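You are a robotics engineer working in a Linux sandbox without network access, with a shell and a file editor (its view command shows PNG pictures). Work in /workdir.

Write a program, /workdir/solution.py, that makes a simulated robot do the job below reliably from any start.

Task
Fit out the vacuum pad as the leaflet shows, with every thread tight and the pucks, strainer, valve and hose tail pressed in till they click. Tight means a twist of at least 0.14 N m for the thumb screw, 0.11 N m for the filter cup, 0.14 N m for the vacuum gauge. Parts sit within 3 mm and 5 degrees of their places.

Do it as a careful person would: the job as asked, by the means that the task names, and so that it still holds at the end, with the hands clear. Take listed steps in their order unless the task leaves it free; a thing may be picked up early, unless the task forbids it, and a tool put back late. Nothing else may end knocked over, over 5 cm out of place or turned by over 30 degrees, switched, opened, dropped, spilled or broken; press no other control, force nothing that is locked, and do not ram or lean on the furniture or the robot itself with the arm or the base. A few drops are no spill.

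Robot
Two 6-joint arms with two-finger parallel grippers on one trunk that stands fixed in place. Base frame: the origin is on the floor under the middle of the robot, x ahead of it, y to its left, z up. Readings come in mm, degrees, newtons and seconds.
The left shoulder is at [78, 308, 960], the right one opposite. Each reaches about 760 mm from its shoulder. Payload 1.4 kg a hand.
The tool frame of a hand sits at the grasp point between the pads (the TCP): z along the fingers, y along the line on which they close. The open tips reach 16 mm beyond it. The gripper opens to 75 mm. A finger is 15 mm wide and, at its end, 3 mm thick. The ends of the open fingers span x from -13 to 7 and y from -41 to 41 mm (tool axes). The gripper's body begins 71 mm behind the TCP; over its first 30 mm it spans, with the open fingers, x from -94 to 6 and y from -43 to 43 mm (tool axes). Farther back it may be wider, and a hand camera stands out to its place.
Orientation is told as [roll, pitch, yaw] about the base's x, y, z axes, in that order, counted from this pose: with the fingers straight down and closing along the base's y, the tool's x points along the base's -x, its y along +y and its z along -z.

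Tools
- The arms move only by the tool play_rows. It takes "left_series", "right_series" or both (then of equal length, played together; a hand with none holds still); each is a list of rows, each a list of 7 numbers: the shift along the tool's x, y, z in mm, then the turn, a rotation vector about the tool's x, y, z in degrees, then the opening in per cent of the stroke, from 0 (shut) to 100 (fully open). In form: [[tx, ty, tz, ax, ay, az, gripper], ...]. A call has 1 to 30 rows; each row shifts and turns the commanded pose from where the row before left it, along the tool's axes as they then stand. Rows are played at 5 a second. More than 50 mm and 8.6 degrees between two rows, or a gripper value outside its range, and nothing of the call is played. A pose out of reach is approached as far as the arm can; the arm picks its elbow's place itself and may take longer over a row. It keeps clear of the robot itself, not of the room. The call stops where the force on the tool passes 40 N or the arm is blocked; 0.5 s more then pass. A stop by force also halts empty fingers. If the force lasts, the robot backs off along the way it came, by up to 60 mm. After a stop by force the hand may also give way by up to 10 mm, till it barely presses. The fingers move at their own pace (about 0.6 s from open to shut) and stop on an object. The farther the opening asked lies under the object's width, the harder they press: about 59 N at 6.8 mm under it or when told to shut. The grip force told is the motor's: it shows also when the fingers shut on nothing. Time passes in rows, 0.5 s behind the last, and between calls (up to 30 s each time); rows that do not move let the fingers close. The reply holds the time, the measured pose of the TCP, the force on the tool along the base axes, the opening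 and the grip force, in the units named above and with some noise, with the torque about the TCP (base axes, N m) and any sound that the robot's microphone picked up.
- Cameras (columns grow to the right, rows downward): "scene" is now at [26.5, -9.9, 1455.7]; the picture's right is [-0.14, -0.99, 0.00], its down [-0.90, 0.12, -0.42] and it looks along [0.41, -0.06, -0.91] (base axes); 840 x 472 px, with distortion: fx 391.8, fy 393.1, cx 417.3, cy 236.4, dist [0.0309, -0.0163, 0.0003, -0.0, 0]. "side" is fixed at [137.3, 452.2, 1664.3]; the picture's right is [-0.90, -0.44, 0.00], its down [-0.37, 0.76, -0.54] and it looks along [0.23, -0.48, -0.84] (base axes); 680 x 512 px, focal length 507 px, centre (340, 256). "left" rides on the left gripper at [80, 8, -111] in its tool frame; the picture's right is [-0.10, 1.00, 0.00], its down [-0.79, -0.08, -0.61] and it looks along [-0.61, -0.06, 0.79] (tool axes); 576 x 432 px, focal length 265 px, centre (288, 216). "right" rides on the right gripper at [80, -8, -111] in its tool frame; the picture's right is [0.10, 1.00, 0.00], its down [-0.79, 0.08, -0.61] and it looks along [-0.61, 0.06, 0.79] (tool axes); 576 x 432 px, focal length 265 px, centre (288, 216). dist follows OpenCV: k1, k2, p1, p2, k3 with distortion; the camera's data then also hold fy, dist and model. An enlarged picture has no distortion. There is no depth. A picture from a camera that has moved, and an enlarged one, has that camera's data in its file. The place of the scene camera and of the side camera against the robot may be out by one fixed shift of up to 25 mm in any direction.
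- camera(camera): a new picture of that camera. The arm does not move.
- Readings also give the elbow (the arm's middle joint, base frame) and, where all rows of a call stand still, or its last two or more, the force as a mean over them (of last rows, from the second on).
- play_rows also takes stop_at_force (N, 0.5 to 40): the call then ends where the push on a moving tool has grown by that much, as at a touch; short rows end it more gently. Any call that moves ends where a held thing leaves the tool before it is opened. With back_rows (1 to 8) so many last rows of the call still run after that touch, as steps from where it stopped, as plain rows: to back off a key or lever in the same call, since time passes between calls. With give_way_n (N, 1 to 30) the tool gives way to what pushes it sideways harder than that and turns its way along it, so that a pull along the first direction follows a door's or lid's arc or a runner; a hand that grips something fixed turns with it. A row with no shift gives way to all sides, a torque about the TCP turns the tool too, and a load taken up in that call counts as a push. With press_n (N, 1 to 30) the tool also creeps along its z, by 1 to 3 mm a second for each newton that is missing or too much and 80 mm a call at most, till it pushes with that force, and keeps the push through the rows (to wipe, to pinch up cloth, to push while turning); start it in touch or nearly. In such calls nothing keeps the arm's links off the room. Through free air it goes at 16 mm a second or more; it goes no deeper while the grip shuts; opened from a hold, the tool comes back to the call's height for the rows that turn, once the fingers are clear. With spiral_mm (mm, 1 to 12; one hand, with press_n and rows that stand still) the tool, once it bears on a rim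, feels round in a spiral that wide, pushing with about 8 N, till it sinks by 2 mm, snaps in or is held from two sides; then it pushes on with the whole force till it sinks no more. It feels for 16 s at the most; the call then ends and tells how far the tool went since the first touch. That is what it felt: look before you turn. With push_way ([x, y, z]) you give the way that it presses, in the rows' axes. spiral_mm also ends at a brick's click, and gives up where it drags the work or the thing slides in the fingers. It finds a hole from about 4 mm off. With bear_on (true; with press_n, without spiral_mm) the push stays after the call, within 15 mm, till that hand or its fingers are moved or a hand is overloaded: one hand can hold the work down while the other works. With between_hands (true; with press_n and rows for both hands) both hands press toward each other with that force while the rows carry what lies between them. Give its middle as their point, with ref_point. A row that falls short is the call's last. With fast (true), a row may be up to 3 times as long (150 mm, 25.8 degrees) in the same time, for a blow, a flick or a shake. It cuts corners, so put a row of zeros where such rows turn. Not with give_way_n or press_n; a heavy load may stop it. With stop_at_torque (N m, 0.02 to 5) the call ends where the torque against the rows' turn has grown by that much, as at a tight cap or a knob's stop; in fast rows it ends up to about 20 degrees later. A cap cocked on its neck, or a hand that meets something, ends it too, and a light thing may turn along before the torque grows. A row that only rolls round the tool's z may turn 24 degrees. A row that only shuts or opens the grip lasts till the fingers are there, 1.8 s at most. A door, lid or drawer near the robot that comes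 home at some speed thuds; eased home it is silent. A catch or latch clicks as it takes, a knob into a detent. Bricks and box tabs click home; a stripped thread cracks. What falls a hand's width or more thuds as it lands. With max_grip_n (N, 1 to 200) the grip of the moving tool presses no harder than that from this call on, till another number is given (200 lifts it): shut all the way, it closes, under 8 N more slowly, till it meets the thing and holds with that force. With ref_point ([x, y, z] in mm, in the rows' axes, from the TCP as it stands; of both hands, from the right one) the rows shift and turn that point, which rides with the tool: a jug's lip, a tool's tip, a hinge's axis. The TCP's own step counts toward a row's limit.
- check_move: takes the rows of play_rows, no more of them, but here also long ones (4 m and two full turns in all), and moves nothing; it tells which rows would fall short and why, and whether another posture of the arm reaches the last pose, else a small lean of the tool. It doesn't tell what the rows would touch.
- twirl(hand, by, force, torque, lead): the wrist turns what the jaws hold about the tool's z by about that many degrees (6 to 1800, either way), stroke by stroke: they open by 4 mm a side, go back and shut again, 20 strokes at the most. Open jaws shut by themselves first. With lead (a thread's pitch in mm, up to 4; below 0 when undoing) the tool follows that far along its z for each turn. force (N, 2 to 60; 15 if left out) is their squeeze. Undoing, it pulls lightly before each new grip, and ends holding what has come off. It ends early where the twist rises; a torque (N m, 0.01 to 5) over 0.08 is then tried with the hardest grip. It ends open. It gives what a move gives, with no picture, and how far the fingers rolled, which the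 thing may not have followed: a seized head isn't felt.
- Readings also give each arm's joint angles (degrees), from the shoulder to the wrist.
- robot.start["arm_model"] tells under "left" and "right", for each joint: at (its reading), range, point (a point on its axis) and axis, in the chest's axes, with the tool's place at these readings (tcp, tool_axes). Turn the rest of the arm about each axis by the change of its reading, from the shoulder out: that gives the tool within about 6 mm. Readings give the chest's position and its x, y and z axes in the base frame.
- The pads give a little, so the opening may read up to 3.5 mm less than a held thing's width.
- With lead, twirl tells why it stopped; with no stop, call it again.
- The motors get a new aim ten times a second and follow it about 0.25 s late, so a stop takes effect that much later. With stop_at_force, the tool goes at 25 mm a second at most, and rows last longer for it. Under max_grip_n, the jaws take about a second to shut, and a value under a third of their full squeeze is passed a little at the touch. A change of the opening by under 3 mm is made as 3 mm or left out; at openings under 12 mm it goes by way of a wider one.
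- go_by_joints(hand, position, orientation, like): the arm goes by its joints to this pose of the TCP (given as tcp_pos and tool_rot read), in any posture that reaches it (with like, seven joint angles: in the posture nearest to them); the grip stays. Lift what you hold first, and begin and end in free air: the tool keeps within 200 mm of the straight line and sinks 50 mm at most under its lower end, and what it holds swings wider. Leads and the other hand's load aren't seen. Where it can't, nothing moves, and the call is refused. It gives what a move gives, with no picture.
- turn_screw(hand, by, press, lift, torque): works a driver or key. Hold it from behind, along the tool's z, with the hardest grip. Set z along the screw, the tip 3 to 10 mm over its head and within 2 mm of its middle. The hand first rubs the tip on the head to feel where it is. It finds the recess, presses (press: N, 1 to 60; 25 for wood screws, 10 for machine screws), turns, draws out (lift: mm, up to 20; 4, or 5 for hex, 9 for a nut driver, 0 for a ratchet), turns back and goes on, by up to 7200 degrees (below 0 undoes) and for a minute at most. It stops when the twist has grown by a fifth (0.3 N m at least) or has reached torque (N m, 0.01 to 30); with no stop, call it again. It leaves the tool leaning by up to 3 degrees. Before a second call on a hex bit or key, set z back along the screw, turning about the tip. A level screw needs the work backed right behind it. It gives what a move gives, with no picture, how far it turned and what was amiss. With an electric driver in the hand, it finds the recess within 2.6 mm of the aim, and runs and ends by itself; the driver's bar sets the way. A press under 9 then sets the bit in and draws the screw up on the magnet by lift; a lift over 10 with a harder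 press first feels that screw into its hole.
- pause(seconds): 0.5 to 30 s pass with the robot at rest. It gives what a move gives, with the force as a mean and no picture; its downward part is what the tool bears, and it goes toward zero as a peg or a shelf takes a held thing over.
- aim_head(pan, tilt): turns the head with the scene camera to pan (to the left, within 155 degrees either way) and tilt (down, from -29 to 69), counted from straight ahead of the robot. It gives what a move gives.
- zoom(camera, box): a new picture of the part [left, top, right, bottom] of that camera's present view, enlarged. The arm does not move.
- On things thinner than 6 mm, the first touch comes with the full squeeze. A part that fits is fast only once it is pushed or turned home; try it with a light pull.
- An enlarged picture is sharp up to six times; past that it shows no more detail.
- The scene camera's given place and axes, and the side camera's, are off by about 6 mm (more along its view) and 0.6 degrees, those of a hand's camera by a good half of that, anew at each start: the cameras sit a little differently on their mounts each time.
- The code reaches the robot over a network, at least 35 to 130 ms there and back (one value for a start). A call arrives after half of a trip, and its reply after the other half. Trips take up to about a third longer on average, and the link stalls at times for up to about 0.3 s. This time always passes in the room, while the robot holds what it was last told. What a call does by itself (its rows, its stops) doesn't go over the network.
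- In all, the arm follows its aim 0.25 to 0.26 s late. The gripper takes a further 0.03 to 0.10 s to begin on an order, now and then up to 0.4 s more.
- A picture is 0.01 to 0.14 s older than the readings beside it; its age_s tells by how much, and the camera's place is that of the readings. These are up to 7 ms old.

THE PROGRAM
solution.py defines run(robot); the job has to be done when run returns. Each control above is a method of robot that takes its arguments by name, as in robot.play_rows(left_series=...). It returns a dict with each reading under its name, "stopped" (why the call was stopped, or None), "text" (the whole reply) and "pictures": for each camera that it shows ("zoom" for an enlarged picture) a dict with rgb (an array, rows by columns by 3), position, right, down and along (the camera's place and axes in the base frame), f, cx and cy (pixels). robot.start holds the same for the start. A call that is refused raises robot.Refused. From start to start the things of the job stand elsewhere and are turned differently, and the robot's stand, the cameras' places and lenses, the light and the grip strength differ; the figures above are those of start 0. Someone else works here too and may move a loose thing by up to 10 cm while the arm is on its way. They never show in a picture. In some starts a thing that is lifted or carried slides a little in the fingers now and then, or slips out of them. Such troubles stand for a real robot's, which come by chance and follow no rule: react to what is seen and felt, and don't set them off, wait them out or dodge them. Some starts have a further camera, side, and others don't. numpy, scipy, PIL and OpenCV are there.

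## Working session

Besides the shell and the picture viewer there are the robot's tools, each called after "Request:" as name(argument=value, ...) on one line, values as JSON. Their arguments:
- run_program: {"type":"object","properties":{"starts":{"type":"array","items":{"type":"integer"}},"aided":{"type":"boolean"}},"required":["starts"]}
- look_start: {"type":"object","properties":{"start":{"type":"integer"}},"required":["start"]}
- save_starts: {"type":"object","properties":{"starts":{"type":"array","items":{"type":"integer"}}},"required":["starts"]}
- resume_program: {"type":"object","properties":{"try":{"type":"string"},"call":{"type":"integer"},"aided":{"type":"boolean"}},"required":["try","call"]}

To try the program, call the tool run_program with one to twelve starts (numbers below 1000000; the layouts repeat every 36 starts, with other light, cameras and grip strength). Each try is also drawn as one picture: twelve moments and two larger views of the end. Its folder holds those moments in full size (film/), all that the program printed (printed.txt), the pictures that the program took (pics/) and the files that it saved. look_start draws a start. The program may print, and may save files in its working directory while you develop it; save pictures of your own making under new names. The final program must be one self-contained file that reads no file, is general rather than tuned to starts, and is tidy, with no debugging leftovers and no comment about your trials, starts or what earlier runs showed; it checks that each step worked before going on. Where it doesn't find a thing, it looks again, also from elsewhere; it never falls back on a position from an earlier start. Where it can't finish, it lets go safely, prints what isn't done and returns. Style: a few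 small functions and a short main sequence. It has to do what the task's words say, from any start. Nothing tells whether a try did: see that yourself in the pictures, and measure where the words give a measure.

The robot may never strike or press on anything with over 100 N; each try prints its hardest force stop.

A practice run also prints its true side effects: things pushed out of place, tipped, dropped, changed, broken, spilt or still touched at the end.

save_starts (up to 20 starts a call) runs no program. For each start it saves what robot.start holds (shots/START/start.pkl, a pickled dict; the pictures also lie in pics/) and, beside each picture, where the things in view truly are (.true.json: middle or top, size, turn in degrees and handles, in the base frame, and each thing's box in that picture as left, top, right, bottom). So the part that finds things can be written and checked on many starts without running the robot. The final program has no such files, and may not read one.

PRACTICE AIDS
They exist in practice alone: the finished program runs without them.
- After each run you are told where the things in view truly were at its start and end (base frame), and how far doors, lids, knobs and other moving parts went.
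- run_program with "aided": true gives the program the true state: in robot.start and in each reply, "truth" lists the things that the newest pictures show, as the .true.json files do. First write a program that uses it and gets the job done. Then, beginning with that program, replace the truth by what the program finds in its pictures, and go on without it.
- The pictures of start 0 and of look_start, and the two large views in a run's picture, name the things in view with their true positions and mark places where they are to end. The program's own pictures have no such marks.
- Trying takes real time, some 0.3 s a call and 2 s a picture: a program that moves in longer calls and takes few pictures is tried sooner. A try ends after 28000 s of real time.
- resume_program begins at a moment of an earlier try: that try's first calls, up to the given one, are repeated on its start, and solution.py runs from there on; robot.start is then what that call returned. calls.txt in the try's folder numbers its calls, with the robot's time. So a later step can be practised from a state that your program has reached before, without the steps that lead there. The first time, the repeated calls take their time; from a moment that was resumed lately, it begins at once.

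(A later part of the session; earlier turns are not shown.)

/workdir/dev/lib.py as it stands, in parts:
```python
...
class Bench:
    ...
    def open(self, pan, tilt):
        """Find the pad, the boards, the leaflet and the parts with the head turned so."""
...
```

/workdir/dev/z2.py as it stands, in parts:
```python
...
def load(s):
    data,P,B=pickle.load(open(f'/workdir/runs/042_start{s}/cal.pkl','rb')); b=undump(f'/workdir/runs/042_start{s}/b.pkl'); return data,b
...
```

```bash
cd /workdir; cp dev/final_076.py solution.py; for d in runs/077_*; do echo $d; sed -n '/===== back/,$p' $d/log.txt | grep -v "settle\|found" | cut -c1-110 | awk 'NR<4 || NR%3==0' | head -24; done
```

```text
runs/077_start1
===== back
slide back left 108.81 0.86 tilt 0.0 [255.4 124.9  27.4]
  gone 0.0 [ 0.   0.  -0.1] [ 6.4  0.6 -1.1] [-0.8, 0.4, 0.8]
  gone 4.5 [ 0.9  0.5 -0.1] [11.3  1.6 -0.2] [-5.0, -0.7, -0.3]
  gone 9.0 [ 0.9  0.4 -0.3] [12.8  2.3  0.3] [-10.6, 0.6, 0.0]
  gone 12.0 [-6.1 -1.6 -0.1] [47.5 -7.6  2.8] [-7.1, -0.1, -1.1]
  gone 12.0 [-5.2 -2.   0.5] [131.8  -8.8   3.8] [-11.1, 1.2, 0.0]
runs/077_start35
===== back
slide back right 116.41 1.09 tilt 0.0 [279.7 -27.   26. ]
  gone 0.0 [ 0.   0.1 -0.2] [ 5.  -0.1 -0.3] [-1.6, -1.2, 1.1]
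  gone 3.0 [-0.7  0.1 -0.4] [10.8  0.9 -0.1] [-4.7, -0.4, 0.5]
  gone 7.5 [-0.6  0.1 -0.5] [12.8  0.1  0.3] [-7.8, -2.5, 0.1]
  gone 12.0 [-0.7  0.2 -0.7] [16.5 -0.3  0.3] [-14.0, -1.0, 1.2]
  gone 16.5 [-0.6  0.1 -0.3] [19.8 -0.1  0.7] [-18.5, -0.6, 1.2]
  gone 21.0 [-0.7  0.1 -0.2] [21.1 -0.2  0.9] [-22.6, -1.1, 2.1]
  gone 25.5 [-0.9  0.2 -0.1] [22.8 -0.2  0.9] [-26.1, -0.1, 1.7]
   #36 survey
slide back right 111.5 1.1 tilt 0.0 [284.6 -27.1  25.6]
  gone 1.5 [-0.7 -0.2 -0.3] [9.7 1.5 0.8] [-2.4, -0.2, 0.8]
  gone 6.0 [-0.8  0.  -0.3] [11.6  1.5  0.8] [-6.7, 1.2, 3.3]
  gone 10.5 [-0.7 -0.1 -0.2] [12.8  1.3  1. ] [-11.3, -0.7, 2.3]
  gone 15.0 [-0.7  0.  -0.2] [14.3  1.3  1.2] [-17.5, -1.3, 2.2]
  gone 19.5 [-0.6 -0.1 -0.2] [15.7  1.2  1.3] [-21.8, -0.8, 2.3]
  gone 24.0 [-0.7 -0.1 -0.1] [17.2  1.   1.3] [-27.2, -0.5, 2.5]
  gone 28.5 [-0.6 -0.1 -0. ] [18.7  0.9  1.5] [-30.5, -1.1, 2.3]
   #39 survey
  gone 0.0 [-0.2  0.1 -0.1] [8.7 0.4 0.4] [-1.9, -2.1, -0.5]
  gone 4.5 [-0.8  0.1 -0.2] [10.8  0.3  0.5] [-6.3, 0.5, 2.6]
  gone 9.0 [-0.8  0.1 -0.3] [12.3  0.3  0.7] [-10.1, -0.7, 0.3]
  gone 13.5 [-0.7  0.1 -0.2] [13.6  0.1  0.9] [-15.8, -1.3, 1.1]
  gone 18.0 [-0.7  0.3 -0.2] [15.2  0.1  1.3] [-18.4, 0.0, 1.4]
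runs/077_start42
===== back
slide back right 96.91 1.02 tilt 0.0 [259.8 -85.6  28.9]
anchor right [-3.2 -1.  -1.7  0.2 -0.3 -0. ]
  gone 3.0 [-0.8 -0.1 -0.4] [ 7.9  2.  -0.1] [-3.5, 0.8, 0.5]
  gone 7.5 [-0.8 -0.4 -0.6] [ 9.2  2.6 -0.1] [-8.9, 0.6, 1.0]
  gone 10.5 [ 4.8 -1.9 -0. ] [37.9  8.5  1.4] [-6.0, 0.3, -0.5]
  gone 10.5 [ 3.9 -3.1 -0.6] [99.5 15.1  2.2] [-10.6, 0.8, -1.4]
TRUTH after [([48.0, 180.0, -13.0], 0), ([24.0, 274.0, -13.0], 0), ([75.0, -5.0, 2.0], 0), ([-158.0, 380.0, -3
runs/077_start43
===== back
   #94 survey
slide back right 57.55 0.9 tilt 0.0 [241.8 -64.8  27.7]
  gone 1.5 [-0.8 -0.4  0.1] [9.9 1.6 0.8] [-4.2, -0.2, 1.4]
  gone 6.0 [-0.7 -0.6  0. ] [11.2  2.1  0.6] [-7.8, 0.1, 1.9]
  gone 10.5 [-0.7 -0.7  0.2] [12.4  2.6  0.5] [-13.4, -0.8, 2.5]
  gone 10.5 [ 3.1 -0.8 -0.2] [54.9  6.2  1.4] [-10.8, -1.2, -1.6]
TRUTH after [([-183.0, 192.0, -31.0], 0), ([-21.0, 330.0, -13.0], 0), ([74.0, 3.0, 2.0], 0), ([-121.0, 289.0, 
```

```bash
cd /workdir; grep -H "^drag" runs/0[3-7]*/log.txt | sed 's/runs.//; s/.log.txt//' | tail -50; grep -h "gone" runs/077_start1/log.txt runs/077_start43/log.txt | cut -c1-100
```

```text
041_start4:drag 86.08 7.6 [-85.    1.8   0.9]
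041_start7:drag 85.48 7.5 [-83.6   0.1   0.8]
041_start8:drag 49.55 7.6 [-49.1  -1.7   0.4]
044_start2:drag 105.98 7.7 [-103.3    2.3    0.5]
044_start4:drag 85.78 7.6 [-84.    2.7   0.6]
044_start7:drag 85.49 7.5 [-83.6   0.    0.5]
044_start8:drag 49.72 7.6 [-49.3  -2.2   0.9]
046_start1:drag 124.17 7.7 [-122.9   -4.1    0.5]
046_start3:drag 124.54 7.7 [-121.3   -4.5    1. ]
046_start5:drag 64.8 7.5 [-63.6  -2.7   0.5]
046_start6:drag 116.34 7.8 [-113.1    0.1    0.1]
047_start13:drag 27.4 7.4 [-29.6   0.2   0.5]
047_start23:drag 35.09 7.6 [-35.2  -0.2   0.8]
047_start6:drag 116.35 7.8 [-114.1   -0.5    0.1]
049_start0:drag 106.56 7.6 [-107.2    0.3    0.4]
049_start10:drag 124.79 7.8 [-120.1   -0.8    0.5]
049_start12:drag 42.74 7.3 [-42.   -0.1   0.7]
049_start17:drag 77.15 7.6 [-75.    1.    0.5]
051_start1:drag 124.17 7.7 [-123.4   -4.2   -0.2]
051_start18:drag 82.79 7.6 [-81.6  -0.6   1. ]
051_start19:drag 99.01 7.6 [-95.3   1.4   0.7]
051_start20:drag 35.19 7.5 [-35.7  -0.    0.9]
052_start1:drag 124.17 7.7 [-124.4   -3.7   -0.1]
053_start1:drag 124.17 7.7 [-124.8   -3.9   -0.1]
054_start1:drag 124.17 7.7 [-125.6   -3.6   -0.2]
057_start25:drag 109.14 7.6 [-105.8    0.1    0.5]
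057_start26:drag 101.62 7.8 [-101.3    1.6    0.5]
057_start27:drag 66.88 7.6 [-64.7   0.3   0.5]
058_start25:drag 109.14 7.6 [-106.7   -0.     0.5]
058_start28:drag 124.63 7.6 [-121.3    1.     1.6]
058_start29:drag 43.04 7.6 [-42.1  -0.2   0.8]
059_start12:drag 42.65 7.7 [-41.5  -0.1   0.7]
059_start13:drag 29.29 7.6 [-30.4  -0.1   0.6]
059_start28:drag 124.71 7.6 [-122.7    1.7    0.7]
060_start13:drag 29.28 7.6 [-30.9  -0.2   0.2]
060_start28:drag 124.71 7.6 [-119.1    2.2    2.6]
060_start29:drag 43.02 7.6 [-41.6   0.2   0.6]
069_start36:drag 91.22 7.7 [-89.2   0.1   0.3]
069_start37:drag 124.59 7.6 [-126.    -3.     0.2]
070_start34:drag 49.13 7.8 [-48.5   0.6   1.1]
070_start36:drag 91.17 7.7 [-88.9  -0.1   0.1]
072_start41:drag 46.03 7.5 [-45.5  -3.    0.5]
074_start37:drag 124.56 7.6 [-123.4   -2.6    0.3]
074_start38:drag 109.22 7.8 [-107.7    2.     0.4]
075_start37:drag 124.64 7.6 [-123.7   -3.1    0.4]
075_start38:drag 109.14 7.8 [-108.7    1.8    0.2]
077_start1:drag 124.17 7.5 [-123.1   -4.    -0.4]
077_start35:drag 130.83 7.5 [-126.5   -0.     0.3]
077_start42:drag 115.81 7.6 [-113.1    0.2    0.6]
077_start43:drag 73.47 7.6 [-72.1  -0.2   0.4]
  gone 0.0 [ 0.   0.  -0.1] [ 6.4  0.6 -1.1] [-0.8, 0.4, 0.8]
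  gone 1.5 [ 0.6  0.  -0.1] [ 9.2  0.8 -0.9] [-2.1, -0.7, 0.3]
  gone 3.0 [ 0.8  0.2 -0.2] [10.3  1.2 -0.6] [-4.2, 0.0, -0.9]
  gone 4.5 [ 0.9  0.5 -0.1] [11.3  1.6 -0.2] [-5.0, -0.7, -0.3]
  gone 6.0 [ 0.9  0.5 -0.1] [11.7  1.8  0.1] [-6.0, -0.5, -1.7]
  gone 7.5 [ 0.8  0.5 -0.2] [12.4  2.1  0.2] [-9.1, 0.2, 0.1]
  gone 9.0 [ 0.9  0.4 -0.3] [12.8  2.3  0.3] [-10.6, 0.6, 0.0]
  gone 10.5 [ 0.8  0.4 -0.4] [13.5  2.6  0. ] [-11.9, 0.4, 0.9]
  gone 12.0 [ 0.8  0.5 -0.4] [14.5  2.5  0.2] [-13.1, 2.2, 1.1]
  gone 12.0 [-6.1 -1.6 -0.1] [47.5 -7.6  2.8] [-7.1, -0.1, -1.1]
  gone 12.0 [-5.2 -1.9  0.2] [74.9 -8.5  3. ] [-10.1, 0.2, 0.0]
  gone 12.0 [-5.  -1.8  0.3] [102.9  -8.7   3.4] [-8.7, -0.7, 0.6]
  gone 12.0 [-5.2 -2.   0.5] [131.8  -8.8   3.8] [-11.1, 1.2, 0.0]
  gone 0.0 [-0.2 -0.2 -0.2] [6.4 1.2 0.6] [-1.5, -1.3, -0.1]
  gone 0.0 [-0.3 -0.2  0. ] [9.6 1.5 0.7] [-2.7, -0.7, 1.8]
  gone 1.5 [-0.8 -0.4  0.1] [9.9 1.6 0.8] [-4.2, -0.2, 1.4]
  gone 3.0 [-0.8 -0.5 -0.1] [10.5  1.7  0.7] [-4.4, 0.4, 3.9]
  gone 4.5 [-0.8 -0.6 -0.1] [10.8  1.9  0.7] [-5.7, 0.8, 2.1]
  gone 6.0 [-0.7 -0.6  0. ] [11.2  2.1  0.6] [-7.8, 0.1, 1.9]
  gone 7.5 [-0.7 -0.7 -0. ] [11.6  2.2  0.6] [-9.3, 0.5, 2.4]
  gone 9.0 [-0.8 -0.7  0.1] [11.9  2.5  0.6] [-11.1, -0.4, 1.2]
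  gone 10.5 [-0.7 -0.7  0.2] [12.4  2.6  0.5] [-13.4, -0.8, 2.5]
  gone 10.5 [-0.  -0.9  0.2] [17.9  3.   1. ] [-11.5, 0.7, 0.9]
  gone 10.5 [ 2.9 -0.2  0.1] [37.5  3.3  1.3] [-9.4, -2.7, -0.4]
  gone 10.5 [ 3.1 -0.8 -0.2] [54.9  6.2  1.4] [-10.8, -1.2, -1.6]
  gone 10.5 [ 3.2 -1.2 -0.2] [71.8  8.   2. ] [-10.6, -0.8, -1.5]
```

```bash
cd /workdir; ls runs/077_start35/pics | tail -5; ls runs/077_start35/sh | tail -8; python3 - <<'E'
import json,glob
for s in 1,6,0,2:
    f=glob.glob('shots/%d/pics/*scene*.true.json'%s)[0]; t=json.load(open(f)); t=t['things'] if isinstance(t,dict) else t
    print(s,[{k:v for k,v in x.items() if k!='box'} for x in t if 'pad' in x['name'] or 'table' in x['name'] or 'board' in x['name']])
E
```

```text
693_zoom.png
694_zoom.json
694_zoom.png
695_scene.json
695_scene.png
035_measure.jpg
035_measure.pkl
036_survey.jpg
037_survey.jpg
038_survey.jpg
039_survey.jpg
040_survey.jpg
041_survey.jpg
1 [{'name': 'vacuum pad', 'centre': [530.0, 110.0, 758.0], 'size': [270.0, 240.0, 37.0], 'yaw': -90.0, 'tilt': 0, 'foot_top_z': [740.0, 777.0]}]
6 [{'name': 'vacuum pad', 'centre': [521.0, -84.0, 758.0], 'size': [270.0, 240.0, 37.0], 'yaw': -89.0, 'tilt': 0, 'foot_top_z': [740.0, 777.0]}]
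0 [{'name': 'vacuum pad', 'centre': [489.0, -85.0, 758.0], 'size': [270.0, 240.0, 37.0], 'yaw': -89.0, 'tilt': 0, 'foot_top_z': [740.0, 777.0]}]
2 [{'name': 'vacuum pad', 'centre': [471.0, -39.0, 758.0], 'size': [270.0, 240.0, 37.0], 'yaw': -87.0, 'tilt': 0, 'foot_top_z': [740.0, 777.0]}]
```

```bash
cd /workdir; ls src dev | head -100; wc -l src/*; grep -n "def " src/h_skills.py
```

```text
dev:
__pycache__
a.txt
a1.py
a2.py
b.txt
cal.pkl
cal2.pkl
cal_1.0.pkl
cal_1.0.pkl2
cal_2.2.pkl
cal_2.2.pkl2
ck
conv.py
cu.py
dbg.py
dims.py
drv_rollAC.py
ed.py
endpics.py
ex.py
ex_old.py
fg.py
final.py
final_055.py
final_061.py
final_068.py
final_071.py
final_076.py
fp.py
hr.py
kin.py
last_selfcontained.py
lf.py
lib.py
looks.py
ls.py
micro.py
p1.py
p2.py
p3.py
p4.py
p70.py
p71.py
p72.py
p80.py
p81.py
p82.py
p83.py
p_a.py
p_b.py
p_c.py
p_d.py
p_e.py
p_f.py
p_g.py
ph1.py
ph1_a.pkl
ph1_b.pkl
ph2.py
ph3.py
ph3_0.pkl
ph3_1.pkl
ph4.py
ph5.py
ph6.py
ph7.py
ph7_0.pkl
ph7_1.pkl
ph8.py
ph9.py
ph_a.txt
pk.py
probe.py
q1.py
q2.py
q3.py
q4.py
r1.py
r2.py
r3.py
r4.py
r5.py
r6.py
r7.py
r8.py
roll1.py
roll2.py
roll3.py
sb.py
src_057
src_058
src_059
src_068
src_071
src_076
src_ctx10
src_ctx11
src_ctx12
src_ctx2
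   132 src/a_geometry.py
   269 src/b_shapes.py
   233 src/c_vision.py
   191 src/d_survey.py
   255 src/e_arm.py
   227 src/f_plan.py
   271 src/g_bench.py
   635 src/h_skills.py
   131 src/i_main.py
  2344 total
7:def one_grip(hand):
12:def get_behind(bench, hand, tool):
20:def back_off(hand, heading):
25:def shove(bench, thing, push):
40:def plan_grasp(bench, thing, route):
57:def take(bench, thing, route):
95:def lift(hand):
107:def tell_side(hand, width):
118:def let_go(hand):
130:def tip_over(hand):
138:def set_down(bench, hand, route):
153:def choose(bench, seat):
168:def fetch(bench, seat):
187:    def __init__(self, kind, host, place, entry, put, fasten, yaw=0):
193:    def pose(self, bench):
196:    def goal(self, bench, leeway=0):
201:def take_aim(bench, hand, seat):
205:def arrive(bench, hand, seat, start):
209:    def tool_at(T):
227:def peck_in(bench, hand, seat):
229:    def dip(aim, *heights):
260:def stir(hand, radii):
269:def slide_in(bench, hand, seat):
286:def lay_in(bench, hand, seat):
292:    def stance(ways, x, y, z, roll=0, pitch=0):
296:    def freedom(ways):
300:    def ease_to(push, *where):
326:def leave_play(bench, hand, seat):
331:    def slide(distance, push):
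349:def adopt(bench, seat, thing):
356:def unseat(bench, seat, reason):
368:def seen_on_seat(view, kind, place, others):
377:def behold(bench, hand, seat):
396:def fingertip(bench, points, relief, slant=30):
412:def poke(bench, seat, spots, force):
422:    def press(push):
442:def top_spots(seat):
448:def rest_home(bench, seat):
454:def click_home(bench, seat):
462:def press_home(bench, seat):
469:def bed_home(bench, seat):
485:def turning_range(bench, seat):
505:def stroke(hand, tools, push):
519:def twist(bench, seat, way, most):
542:def screw_home(bench, seat):
552:def free_run(bench, thing, margin, heading=-X):
560:def wanted_pull(bench):
567:def clear_away(bench, things):
573:def clear_way(bench):
579:def draw_near(bench):
607:def slide_back(bench):
```

```bash
cd /workdir; cat src/i_main.py
```

```text
# ---------------------------------------------------------------- the job

def leaflet_steps():
    """The seats in the leaflet's order."""
    return [
        Seat("manifold", "pad", (0, -109, -17), 0, slide_in, rest_home),
        *(Seat("screw", "manifold", (x, -36, 6), 14, peck_in, screw_home) for x in (40, -40)),
        *(Seat("puck", "pad", (x, y, 0), 9, peck_in, click_home) for x, y in PUCK_HOLES),
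        Seat("strainer", "pad", (0, 0, 0), 9, peck_in, click_home),
        *(Seat("long strip", "pad", (0, 60 * way, 1.5), 0, lay_in, bed_home, yaw=90 - 90 * way) for way in (1, -1)),
        *(Seat("short strip", "pad", (75 * way, 0, 1.5), 0, lay_in, bed_home, yaw=-90 * way) for way in (1, -1)),
        Seat("fence", "pad", (114, 0, -17), 12, peck_in, press_home, yaw=90),
        Seat("cartridge", "manifold", (-28, 0, 30), 11, peck_in, press_home),
        Seat("cup", "manifold", (-28, 0, 24), 30, peck_in, screw_home),
        Seat("gauge", "manifold", (22, 0, 26.2), 8.8, peck_in, screw_home),
        Seat("hose tail", "manifold", (-67, 0, 24), 11, peck_in, click_home),
        Seat("valve", "manifold", (66.5, 0, 24), 11, peck_in, click_home),
    ]


def fit_part(bench, seat):
    """Bring a part onto its seat, unless it is there already, and make it fast."""
    strays = bench.loose if bench.failures % 4 == 3 else bench.trusted()
    clear_away(bench, [thing for thing in strays if thing.kind != seat.kind and not free_run(bench, thing, -12)])
    for thing in list(bench.loose):
        off = gap(seat.pose(bench) @ symmetries(seat.kind), thing.T)
        if thing.kind == seat.kind and not (seat.thing or seat.redo) and (abs(off) < [3, 3, seat.ready, 6, 6, 9]).all(1).any():
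            adopt(bench, seat, thing)
    if seat.thing is None:
        seat.redo = False
        hand = fetch(bench, seat)
        bench.link.clicked = False
        seat.put(bench, hand, seat)
        adopt(bench, seat, let_go(hand))
        behold(bench, hand, seat)
    else:
        behold(bench, None, seat)
    seat.fasten(bench, seat)
    seat.thing.T = seat.thing.T if seat.kind == "manifold" else seat.pose(bench)
    seat.done, bench.link.clicked = True, False


def review(bench, seats):
    """Look again at the strips and the fence, which only lie in their seats, and feel for those that look doubtful."""
    for seat in seats:
        if seat.done and seat.kind in ("long strip", "short strip", "fence"):
            with contextlib.suppress(Misfit):
                askew = (abs(behold(bench, None, seat)) > [2.6, 2, 1.7, 2.5, 1.4, 1]).any()
                if askew or ("strip" in seat.kind and seat.thing.quality < 0.78):
                    seat.fasten(bench, seat)
                seat.thing.T = seat.pose(bench)


def fit_all(bench, seats):
    """Fit the parts in their order, and again those that don't stay in place; returns the trouble that ends it, if any."""
    for _ in range(4):
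        for seat in seats:
            if not seat.done: note("=====", seats.index(seat), seat.kind, bench.link.reply["time"])  # DEBUG
            trouble = None if seat.done else persist(bench, fit_part, seat)
            if trouble:
                return trouble
        note("===== review", bench.link.reply["time"])  # DEBUG
        trouble = persist(bench, review, seats, tries=3)
        if all(seat.done for seat in seats):
            return None
    return trouble or "parts keep coming out of their seats"


def stand_back(bench):
    """Lay down what a hand still holds and get the hands clear."""
    for hand in bench.hands:
        if hand.held and abs(hand.reading("grip_width") - hand.width) < 4:
            with contextlib.suppress(OutOfReach):
                lift(hand)
            set_down(bench, hand, bench.route(hand.held.kind, None, keep_out=200))
        elif not hand.parked:
            hand.width = min(hand.reading("grip_width"), 60)
            with contextlib.suppress(Trouble):
                let_go(hand)
    for hand in bench.hands:
        hand.park(bench.relief())


def persist(bench, action, *arguments, tries=16):
    """Do something, looking anew and trying again after trouble; returns the last trouble if it can't be done."""
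    bench.misses = 0
    for hand in bench.hands:
        hand.setbacks = []
    for bench.failures in range(tries):
        try:
            if bench.upset:
                stand_back(bench)
                bench.survey()
            bench.upset = False
            return action(bench, *arguments)
        except (Trouble, ValueError, IndexError) as trouble:
            bench.upset, last = bench.upset or not isinstance(trouble, Misfit), trouble
            print(f"Trying again, as {trouble}")
            for hand in bench.hands:
                hand.setbacks += [hand.pose()] * (not hand.parked and not isinstance(trouble, Misfit))
            note("TROUBLE", trouble, bench.link.reply["time"])  # DEBUG
            if not isinstance(trouble, Trouble): note(__import__("traceback").format_exc())  # DEBUG
    return last


def get_ready(robot):
    """Find the work, with the head turned further ways if need be, and tie both arms to it; None if that fails."""
    for pan, tilt in (0, 56), (0, 48), (20, 56), (-20, 56):
        bench = Bench(robot)
        try:
            bench.open(pan, tilt)
            for hand, board in zip(bench.hands, bench.boards):
                bench.calibrate(hand, board)
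            return bench
        except Trouble as trouble:
            print(f"Looking again: {trouble}")


def run(robot):
    bench, seats = get_ready(robot), leaflet_steps()
    if bench is None:
        return print("Not done: the work could not be made out, so nothing is fitted")
    persist(bench, clear_way)
    persist(bench, draw_near, tries=3)
    sealed = [seat.kind for seat in seats].index("fence")
    trouble = fit_all(bench, seats[:sealed]) or fit_all(bench, seats)
    if trouble:
        print(f"Not done, because {trouble}:", ", ".join(seat.kind for seat in seats if not seat.done))
    elif persist(bench, slide_back, tries=3):
        print("Not done: the fitted pad is not back where it stood")
    persist(bench, stand_back, tries=3)
```

```bash
cd /workdir; sed -n 1,40p src/h_skills.py; echo ...; sed -n 548,640p src/h_skills.py
```

```text
# ---------------------------------------------------------------- taking and laying down

SQUEEZE = {"cup": 24, "cartridge": 30}  # newtons; all else takes the full grip
LEEWAY = 3  # by how much a grip may have turned out deeper than planned


def one_grip(hand):
    """The grip that a hand has on its part."""
    return Grips(inv(hand.hold)[None], np.array([hand.width]), np.zeros(1))


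def get_behind(bench, hand, tool):
    """Come down on a pose with the fingers shut."""
    bench.use(hand)
    hand.travel(pose(HOVER * Z) @ tool, bench.relief(), 0)
    hand.line(pose(14 * Z) @ tool)
    hand.settle(tool, 2.5)


def back_off(hand, heading):
    hand.line(pose(-4 * heading) @ hand.pose(), 4, rest=0)
    hand.line(pose(HOVER * Z) @ hand.pose(), 10)


def shove(bench, thing, push):
    """Slide a part over the table with the shut fingers, in stretches so short that nothing heavy gives way."""
    hand, heading = push.hand, unit(push.shift)
    note("shove", thing.kind, hand.name, push.cost, push.shift, "tilt", angle_between(push.tool[:3, 2], -Z))  # DEBUG
    get_behind(bench, hand, push.tool)
    for distance in np.arange(7, norm(push.shift) + 8, 10):
        hand.line(pose(distance * heading) @ push.tool, 3, push=0.5 * WEIGHTS.get(thing.kind, 0) * heading, rest=0)
        gone = (hand.pose() - push.tool)[:3, 3] @ heading
        note("  gone", distance, (hand.pose() - push.tool)[:3, 3], hand.reading("ft_force"))  # DEBUG
        if gone < distance - 18:
            break
    thing.T = pose(max(gone - 7, 0) * heading) @ thing.T
    back_off(hand, heading)


def plan_grasp(bench, thing, route):
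...
        twist(bench, seat, -1, turned + 200)
        raise Trouble(f"the {seat.kind} got tight before it was down")


def free_run(bench, thing, margin, heading=-X):
    """How far the pad may be slid, by default toward the robot, before it comes within a margin (mm) of a thing."""
    runs = np.arange(0, 200, 5)
    points = carry(inv(bench.pad.T), carry(thing.T, thing.shape.skin) - runs[:, None, None] * heading) - bench.pad.shape.middle
    met = (abs(points) < np.ptp(bench.pad.shape.corners, axis=0) / 2 + margin)[..., :2].all(-1).any(-1)
    return runs[met].min(initial=999)


def wanted_pull(bench):
    """How far the pad is to come toward the robot for the arms to reach its plate and screws; the table's edge sets a limit."""
    pull = max(bench.pad.T[0, 3] - 360, carry(bench.pad.T, bench.pad.shape.holes[-2:])[:, 0].max() - 410)
    pull = min(pull, carry(bench.pad.T, bench.pad.shape.corners)[:, 0].min() - bench.bounds[0, 0] + 85)
    return pull if pull > 20 else 0


def clear_away(bench, things):
    for thing in things:
        route = bench.route(thing.kind, None, thing, keep_out=200)
        set_down(bench, take(bench, thing, route), route)


def clear_way(bench):
    """Move the parts that lie before the pad, or in the gaps beside it, to free spots."""
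    pull, near = wanted_pull(bench), [thing for thing in bench.trusted() if thing.middle()[0] < bench.pad.middle()[0] + 20]
    clear_away(bench, [thing for thing in near if pull and free_run(bench, thing, 8) < pull + 10])


def draw_near(bench):
    """Pull the pad by its rim toward the robot."""
    pull = min(wanted_pull(bench), *(free_run(bench, thing, -4) - 10 for thing in bench.trusted()))
    if pull < 20:
        return
    rims = bench.pad.T @ pose([[-85.5, -25, 0], [85.5, -25, 0], [7, -70.7, 0], [7, 70.7, 0]]) @ turn(Z, [90, 90, 0, 0])
    tools = rims[rims[:, 0, 3].argmin()] @ HALF_TURNS[:2, None] @ turn(Y, np.arange(-20, 21, 10)) @ pose(12.5 * Z, DOWN)
    tools, relief = tools.reshape(-1, 4, 4), bench.relief()
    costs = np.array([tool_costs(hand, pose(8 * Z) @ tools, [17], relief) for hand in bench.hands])
    which, best = np.unravel_index(costs.argmin(), costs.shape)
    hand, grip = bench.hands[which], inv(bench.pad.T) @ tools[best]
    bench.use(hand)
    hand.travel(hover(tools[best], 25), relief, 17)
    bench.sight_work(hand, "pad", tools[best][:3, 3], 100)
    hand.settle(hover(bench.pad.T @ grip, 7))
    hand.line(bench.pad.T @ grip, 2, push=-2 * Z)
    width, here = hand.grip(0, 30), hand.pose()
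    if width > 4:
        hand.line(pose(-pull * X) @ here, 6, push=-10 * X)
    note("drag", pull, width, hand.pose()[:3, 3] - here[:3, 3])  # DEBUG
    bench.move_work(pose((hand.pose()[:3, 3] - here[:3, 3]) * [1, 1, 0]))
    hand.width = 9
    let_go(hand)
    bench.survey()
    if wanted_pull(bench) > 30:
        raise Trouble("the pad did not come near enough")


def slide_back(bench):
    """Push the pad back to about where it stood, with no more force than that takes."""
    way, relief = (bench.pad_home - bench.pad.middle()) * [1, 1, 0], bench.relief()
    if norm(way) < 35:
        return
    heading = unit(way)
    run = min(norm(way) - 15, *(free_run(bench, board, -4, heading) - 10 for board in bench.boards))
    sides = carry(bench.pad.T, bench.pad.shape.middle + [[-120, 0, 0], [120, 0, 0], [0, -135, 0], [0, 135, 0]])
    tools = pose(sides[(sides @ heading).argmin()] - 12 * heading + 9 * Z) @ SPINS[6:19] @ pose(axes=DOWN)
    costs = np.array([tool_costs(hand, tools, [0], relief) + 30 / hand.reach(pose(way) @ tools)[1].clip(0.5) for hand in bench.hands])
    if run < 10 or np.isinf(costs.min()):
        raise Trouble("there is no way to push the pad back")
    which, best = np.unravel_index(costs.argmin(), costs.shape)
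    hand, tool, gone, force = bench.hands[which], tools[best], 0, 0
    note("slide back", hand.name, run, costs.min(), "tilt", angle_between(tool[:3, 2], -Z), tool[:3, 3] - bench.table * Z)  # DEBUG
    get_behind(bench, hand, tool)
    while gone < run + 7 and force < 28:
        hand.line(pose((gone + 6) * heading) @ tool, 2.5, push=force * heading, rest=0)
        before, gone = gone, (hand.pose() - tool)[:3, 3] @ heading
        force += 1.5 * (gone - before < 3)
        note("  gone", force, gap(tool, hand.pose())[3:], (hand.pose() - tool)[:3, 3], hand.reading("ft_force"))  # DEBUG
    bench.move_work(pose(max(gone - 7, 0) * heading))
    back_off(hand, heading)
    bench.survey()
    if norm(bench.pad_home - bench.pad.middle()) > 40:
        raise Trouble("the pad did not go back to its place")
```

```bash
cd /workdir; cat src/g_bench.py
```

```text
# ---------------------------------------------------------------- what the robot knows of the table

TABLE_EDGE = 200  # how far the table reaches from the middle of the boards toward the robot


class Bench:
    """The things on the table, in a frame that is tied to the head camera and levelled by the pad."""

    def __init__(self, robot):
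        self.link, self.random = Link(robot), np.random.default_rng(0)
        self.hands = [Hand(self.link, name) for name in SIDES]
        self.pad, self.loose, self.fitted, self.doubted = None, [], [], []
        self.upset = False  # whether the table has to be surveyed anew
        self.failures = self.misses = 0  # how often the present step has failed, and how often by a missed grip

    def open(self, pan, tilt):
        """Find the pad, the boards, the leaflet and the parts with the head turned so."""
        for hand in self.hands:
            hand.park()
        self.link.call("aim_head", pan=pan, tilt=tilt)
        self.head = view_of(self.link.call("camera", camera="scene")["pictures"]["scene"])
        overview, view = self.photograph()
        levelling = about(view.eye, swing(self.pad.T[:3, 2], Z))
        self.head.C = overview.C = view.C = levelling @ view.C
        self.pad.T = levelling @ self.pad.T
        self.table = self.pad.T[2, 3] - PAD_HEIGHT
        middle = self.pad.middle() * [1, 1, 0] + self.table * Z
        self.boards = [find_fixture(view, f"{name} board", middle - 285 * side * Y, [self.pad]) for name, side in SIDES.items()]
        self.centre, self.pad_home = np.mean([board.T[:3, 3] for board in self.boards], 0), self.pad.middle()
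        self.leaflet = find_fixture(overview, "leaflet", self.centre + 185 * X, [self.pad])
        self.bounds = self.centre + [[40 - TABLE_EDGE, -520, -99], [300, 520, 99]]  # where a part is safe on the table
        self.view, self.overview = view, overview  # DEBUG
        self.find_parts(view)

    def things(self, *left_out):
        every = [self.pad, *self.boards, self.leaflet, *self.loose, *self.fitted]
        return [thing for thing in every if thing not in left_out and all(thing is not hand.held for hand in self.hands)]

    def relief(self, *left_out):
        return Relief(self.things(*left_out), self.table)

    def host(self, kind):
        return next(thing for thing in [self.pad, *self.fitted] if thing.kind == kind)

    def move_work(self, move):
        """Move the pad with all that is fitted to it."""
        for thing in self.pad, *self.fitted:
            thing.T = move @ thing.T

    def photograph(self):
        """An overview and a sharp view of the table from the head camera; also finds the pad in them."""
        head = self.head

        def enlarged(pixel, width):
            return view_of(self.link.zoom("scene", np.array(pixel), width, head.size), head.C)

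        overview = enlarged(head.centre, head.size[0])
        if self.pad is None:
            self.pad = Thing("pad", spot_pad(overview))
            self.corners = head.project(self.pad.middle() + list(itertools.product((-260, 400), (-560, 560), [-18])))
        low, high = np.maximum(self.corners.min(0), 0), np.minimum(self.corners.max(0), head.size)
        extent = head.size * head.focal / SHARP
        counts = np.ceil((high - low - 8) / (extent - 8)).astype(int)
        middles = itertools.product(*map(np.linspace, low + extent / 2, high - extent / 2, counts))
        view = stitch([enlarged(middle, extent[0]) for middle in middles], overview, SHARP)
        view.white = overview.white = plate_white(view, self.pad.T)
        if hasattr(self, "table"):
            pad = follow_flat(view, self.pad, self.fitted)
        else:
            pad = refine(view, self.pad, (), 14, (0.5, 0.5, 2), 16, (10, 1))
            pad = refine(view, pad, (), 4, (0.2, 0.2, 0.5), 4, (10, 1))
        self.move_work(pad.T @ inv(self.pad.T))
        return overview, view

    def survey(self):
        """Bring the places of all things up to date with the head camera."""
        for hand in self.hands:
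            hand.park(self.relief())
        _, view = self.photograph()
        for board in self.boards:
            board.T = follow_flat(view, board, [self.pad]).T
        ground, known, self.loose = [self.pad, *self.boards, *self.fitted], self.loose, []
        for thing in known:
            seen = locate(view, thing.kind, thing.T[None], 6, ground, (2, 2), 1, self.loose)
            if credit(seen, self.doubted) > PARTS[thing.kind].sure - 0.06:
                self.loose.append(thing if norm(seen.middle() - thing.middle()) < 4 else seen)
        self.find_parts(view)
        self.view = view  # DEBUG
        shot("survey", view, self.things(self.leaflet))  # DEBUG

    def find_parts(self, view, hidden=(), strictness=0):
        """Look in a view for the parts that are neither fitted nor known to lie somewhere."""
        ground = [self.pad, *self.boards]
        relief = Relief(ground + self.fitted, self.table)
        points = view.on_level(np.mgrid[:view.size[0], :view.size[1]].T, self.table + 5) - self.centre
        free = (points[..., 0] > 5 - TABLE_EDGE) & (points[..., 0] < 330) & (abs(points[..., 1]) < 560)
        free &= ~cover(view, [self.leaflet, *hidden], 5) & (cv2.erode(view.rgb.max(2), np.ones((9, 9))) > 0)
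        maps = {name: clue * free for name, clue in clue_maps(view, view.on_level(view.size / 2, self.table)).items()}
        maps["whiter"] *= ~cover(view, [Thing("plate", self.pad.T)], 2)
        for kind, part in PARTS.items():
            for _ in range(part.count - len(of_kind(kind, self.loose + self.fitted))):
                thing = find_part(view, kind, maps, ground, relief, self.loose + self.fitted, self.doubted)
                if thing and thing.quality > strictness * part.sure:
                    self.loose.append(thing)
                    note("found", kind, thing.quality, thing.middle() - self.table * Z, angle_between(thing.T[:3, 2], Z))  # DEBUG

    def trusted(self):
        """The loose parts but for those that match only poorly and whose kind was lately sought in vain."""
        return [thing for thing in self.loose if thing.quality > PARTS[thing.kind].sure or not of_kind(thing.kind, self.doubted[-3:])]

    def scout(self, kind):
        """Look for a part all over the table with the hands' cameras; poor matches stand only if no good one is found."""
        poor = of_kind(kind, self.loose)
        self.loose = [thing for thing in self.loose if thing not in poor]
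        for y, x in itertools.product((-420, -220, 0, 220, 420), (-110, 100)):
            point = self.centre + [x, y, 10]
            hand = self.nearest_hand(point)
            self.find_parts(self.visit(hand, point, 100), hand.fingers(), 1)
            if of_kind(kind, self.loose):
                return
        self.loose += poor
        if not poor:
            raise Trouble(f"no {kind} is to be seen")

    def spots(self, relief, keep_out=0):
        """A few free, level places within easy reach, at least keep_out to the side of the pad's middle."""
        grid = np.mgrid[self.centre[0] - TABLE_EDGE + 60:560:20, -560:561:20, :1].reshape(3, -1).T
        disc = np.vstack([radius * SPINS[:, :3, 0] for radius in (0, 12, 24, 36)])
        heights = relief.under(grid[:, None] + disc)
        grid[:, 2] = heights[:, 0, 0]
        level = (heights[..., -1].max(1) - heights[..., 0].min(1) < 2) & (grid[:, 2] < self.table + PAD_HEIGHT + 2)
        grid = grid[level & (abs(grid[:, 1] - self.pad.middle()[1]) >= keep_out) & (abs(grid[:, 1] - self.centre[1]) < 520)]
        chosen = []
        for aim in itertools.product((330, 430), (-430, -280, -130, 130, 280, 430), [0]):
            chosen += [norm((grid - aim)[:, :2], axis=1).argmin()] if len(grid) else []
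        return grid[np.unique(chosen).astype(int)]

    def route(self, kind, goal, *left_out, keep_out=0):
        relief = self.relief(*left_out)
        return Route(self.hands, kind, goal, relief, self.spots(relief, keep_out))

    def nearest_hand(self, point):
        return min(self.hands, key=lambda hand: norm(point - arm_base(hand.side)))

    def outlooks(self, hand, point, distances, lean, relief):
        """Some tool poses from which the hand's camera sees the point."""
        random, n = self.random, 6000
        leans = turn(random.uniform(-lean, lean, (n, 3)) * [1, 1, 0]) @ turn(Z, random.uniform(-180, 180, n))
        ahead = carry(hand.mount, random.uniform(*distances, (n, 1)) * unit(np.array([0, -0.3, 1])))
        poses = pose(point) @ leans @ pose(axes=DOWN) @ pose(-ahead)
        poses = poses[hand.reach(poses)[1] > 8][:800]
        return poses[relief.room(pose([10, 0, -25]) @ poses, hand_skin(75)) == len(Relief.MARGINS)]

    def tour(self, hand, point, count, relief):
        """Outlooks on a point that are as unlike each other as may be, in a handy order."""
        poses = self.outlooks(hand, point, (190, 270), 32, relief)
        if len(poses) < count:
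            return poses
        q = hand.reach(poses)[0] * [2, 1, 1, 1, 1.5, 0.6]
        chosen = [abs(hand.reach(poses)[0] - hand.joints()).max(1).argmin()]
        while len(chosen) < count:
            chosen.append(np.min([norm(q - q[k], axis=1) for k in chosen], 0).argmax())
        for k in range(1, count):
            chosen[k:] = sorted(chosen[k:], key=lambda other: abs(q[other] - q[chosen[k - 1]]).max())
        return poses[chosen]

    def calibrate(self, hand, board):
        """Learn the arm's errors from its camera's views of the pad and of the board on its side."""
        relief = Relief(self.things(), self.table + 85)
        for _ in range(3):
            hand.forget()
            misses = []
            for fixture, count in (self.pad, 8), (board, 3):
                for target in self.tour(hand, fixture.middle() + 15 * Z, count, relief):
                    hand.travel(target, relief)
                    view, seen = hand.look(), Thing(fixture.kind, fixture.T)
                    if len(hand.sightings) < 4:
                        view.white = plate_white(view, self.pad.T)
                        seen = search(view, seen, hand.fingers(), 55)
                    seen = refine(view, seen, hand.fingers(), 18, 3, 8, (10, 10))
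                    misses.append(norm(seen.middle() - fixture.middle()))
                    if seen.quality > 0.6 and (len(hand.sightings) < 4 or misses[-1] < 12):
                        hand.learn(view, fixture.T @ inv(seen.T) @ view.C)
                        if fixture is self.pad:
                            hand.white = 350 * unit(plate_white(view, seen.T))
            note("calibrated", hand.name, np.array(misses), len(hand.sightings), hand.errors[12:18], (hand.lens.project(carry(hand.mount @ inv(hand.camera_mount()), FINGER_ENDS)) - [dark_peak(hand.lens, p) for p in hand.lens.project(FINGER_ENDS)]).ravel())  # DEBUG
            if len(hand.sightings) > 6 and np.median(misses[4:]) < 5:
                return hand.park(relief)
        raise Trouble(f"the {hand.name} hand's camera does not make out the pad")

    def use(self, hand):
        """Get the other arm out of the way."""
        for other in self.hands:
            if other is not hand and not other.parked:
                other.park(self.relief())

    def visit(self, hand, point, radius):
        """A close view of what lies within a radius of a point, from as steeply above as the hand can get."""
        relief = self.relief()
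        poses = self.outlooks(hand, point, 150 + radius + np.array([0, 40]), 55, relief)
        if not len(poses):
            raise Trouble(f"the place is out of the {hand.name} hand's sight")
        slant = angle_between((poses @ hand.mount)[:, :3, 3] - point, Z)
        way = abs(hand.reach(poses)[0] - hand.joints()).max(1) / (6 + 30 * self.failures)
        self.use(hand)
        hand.travel(poses[(abs(slant - 30).clip(4) + way).argmin()], relief, 60)
        return hand.look(point, radius + 28)

    def around(self, hand, thing):
        """What may hide a thing from the hand's camera."""
        near = [other for other in self.things(thing, self.leaflet)
                if norm(other.middle() - thing.middle()) < other.shape.radius + thing.shape.radius + 15]
        return hand.fingers() + near

    def confirm(self, hand, view, thing, seen):
        """Take over the pose in which a loose part was seen, or give the part up as lost."""
        note(" substance", substance(view, seen, clue_maps(view, seen.middle()), hand.fingers()))  # DEBUG
        if self.failures < 10:
            seen.quality *= substance(view, seen, clue_maps(view, seen.middle()), hand.fingers())
        note(" seen", thing.kind, seen.quality, seen.shown / seen.shape.radius, seen.middle() - thing.middle(), angle_between(seen.T[:3, 2], Z))  # DEBUG
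        fitted = any(other.kind[-5:] == seen.kind[-5:] and other.holds(seen.middle(), 1) for other in self.fitted)
        on_pad = "strip" in seen.kind and self.pad.holds(seen.middle() - 20 * Z, 5)
        if fitted or not convincing(seen, max(min(0.02 * self.failures, 0.1), 0.12 * on_pad)):
            self.loose.remove(thing)
            self.doubted.append(thing)
            raise Trouble(f"the {thing.kind} is not where it was")
        twins = seen.T @ turn(X, [0, 90] if "strip" in thing.kind else [0])
        thing.T, thing.quality = max(twins, key=lambda T: abs(T[:3, 2] @ thing.T[:3, 2])), seen.quality

    def inspect(self, hand, thing):
        """Make out from close by how a loose part lies."""
        view = self.visit(hand, thing.middle(), thing.shape.radius)
        seen = recognise(view, thing, self.around(hand, thing), self.relief(thing))
        shot("inspect", view, [seen], thing=thing, others=self.around(hand, thing), head=self.view)  # DEBUG
        self.confirm(hand, view, thing, seen)

    def sight_held(self, hand, view):
        """Correct where the held part sits in the fingers, between which it may have turned or slid."""
        held, tool = hand.held, hand.pose()

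        def located(pitches, play):
            poses = tool @ about(12 * Z, turn(Y, pitches)) @ hand.hold
            return locate(view, held.kind, poses, 4, hand.fingers(), (1.5, 0.4, 1.5, 0.05, play, 0.2), 2, axes=tool[:3, :3])

        kept, turned = located([0], 0.6), located([0, 5, -5, 10, -10, 17, -17, 25, -25, 34, -34, 44, -44], 5)
        doubt = 0.07 if held.kind in ("puck", "strainer") else 0.04  # a flat disc hardly shows its tilt
        seen = turned if turned.quality > kept.quality + doubt + norm(gap(kept.T, turned.T)[3:]) / 700 else kept
        note(" held", seen.quality, gap(hand.hold, inv(tool) @ seen.T))  # DEBUG
        if seen.quality > 0.4:
            held.T, hand.hold = seen.T, inv(tool) @ seen.T

    def sight_work(self, hand, kind, point, half=80):
        """A view of a point of the work, in which its pad or manifold and any held part are located again."""
        view, host = hand.look(point, half), self.host(kind)
        others = hand.fingers() + [thing for thing in (*self.fitted, hand.held) if thing and thing is not host]
        for radius, least in (10, 0.55), (30, 0.62), (5, 0.45):
            seen = refine(view, host, others, radius, (0, 0, radius / 12), 0, (3, 3, 1.5, 0.3, 0.3, 0.7))
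            note(" work", kind, seen.quality, gap(host.T, seen.T))  # DEBUG
            if seen.quality > least:
                self.move_work(seen.T @ inv(host.T))
                break
        else:
            shot("lost work", view, [seen], others=others)  # DEBUG
            if not self.failures:
                raise Trouble(f"the {kind} is not where it was")
        if hand.held:
            self.sight_held(hand, view)
            shot("aim", view, [host, hand.held], others=others)  # DEBUG
        return view
```

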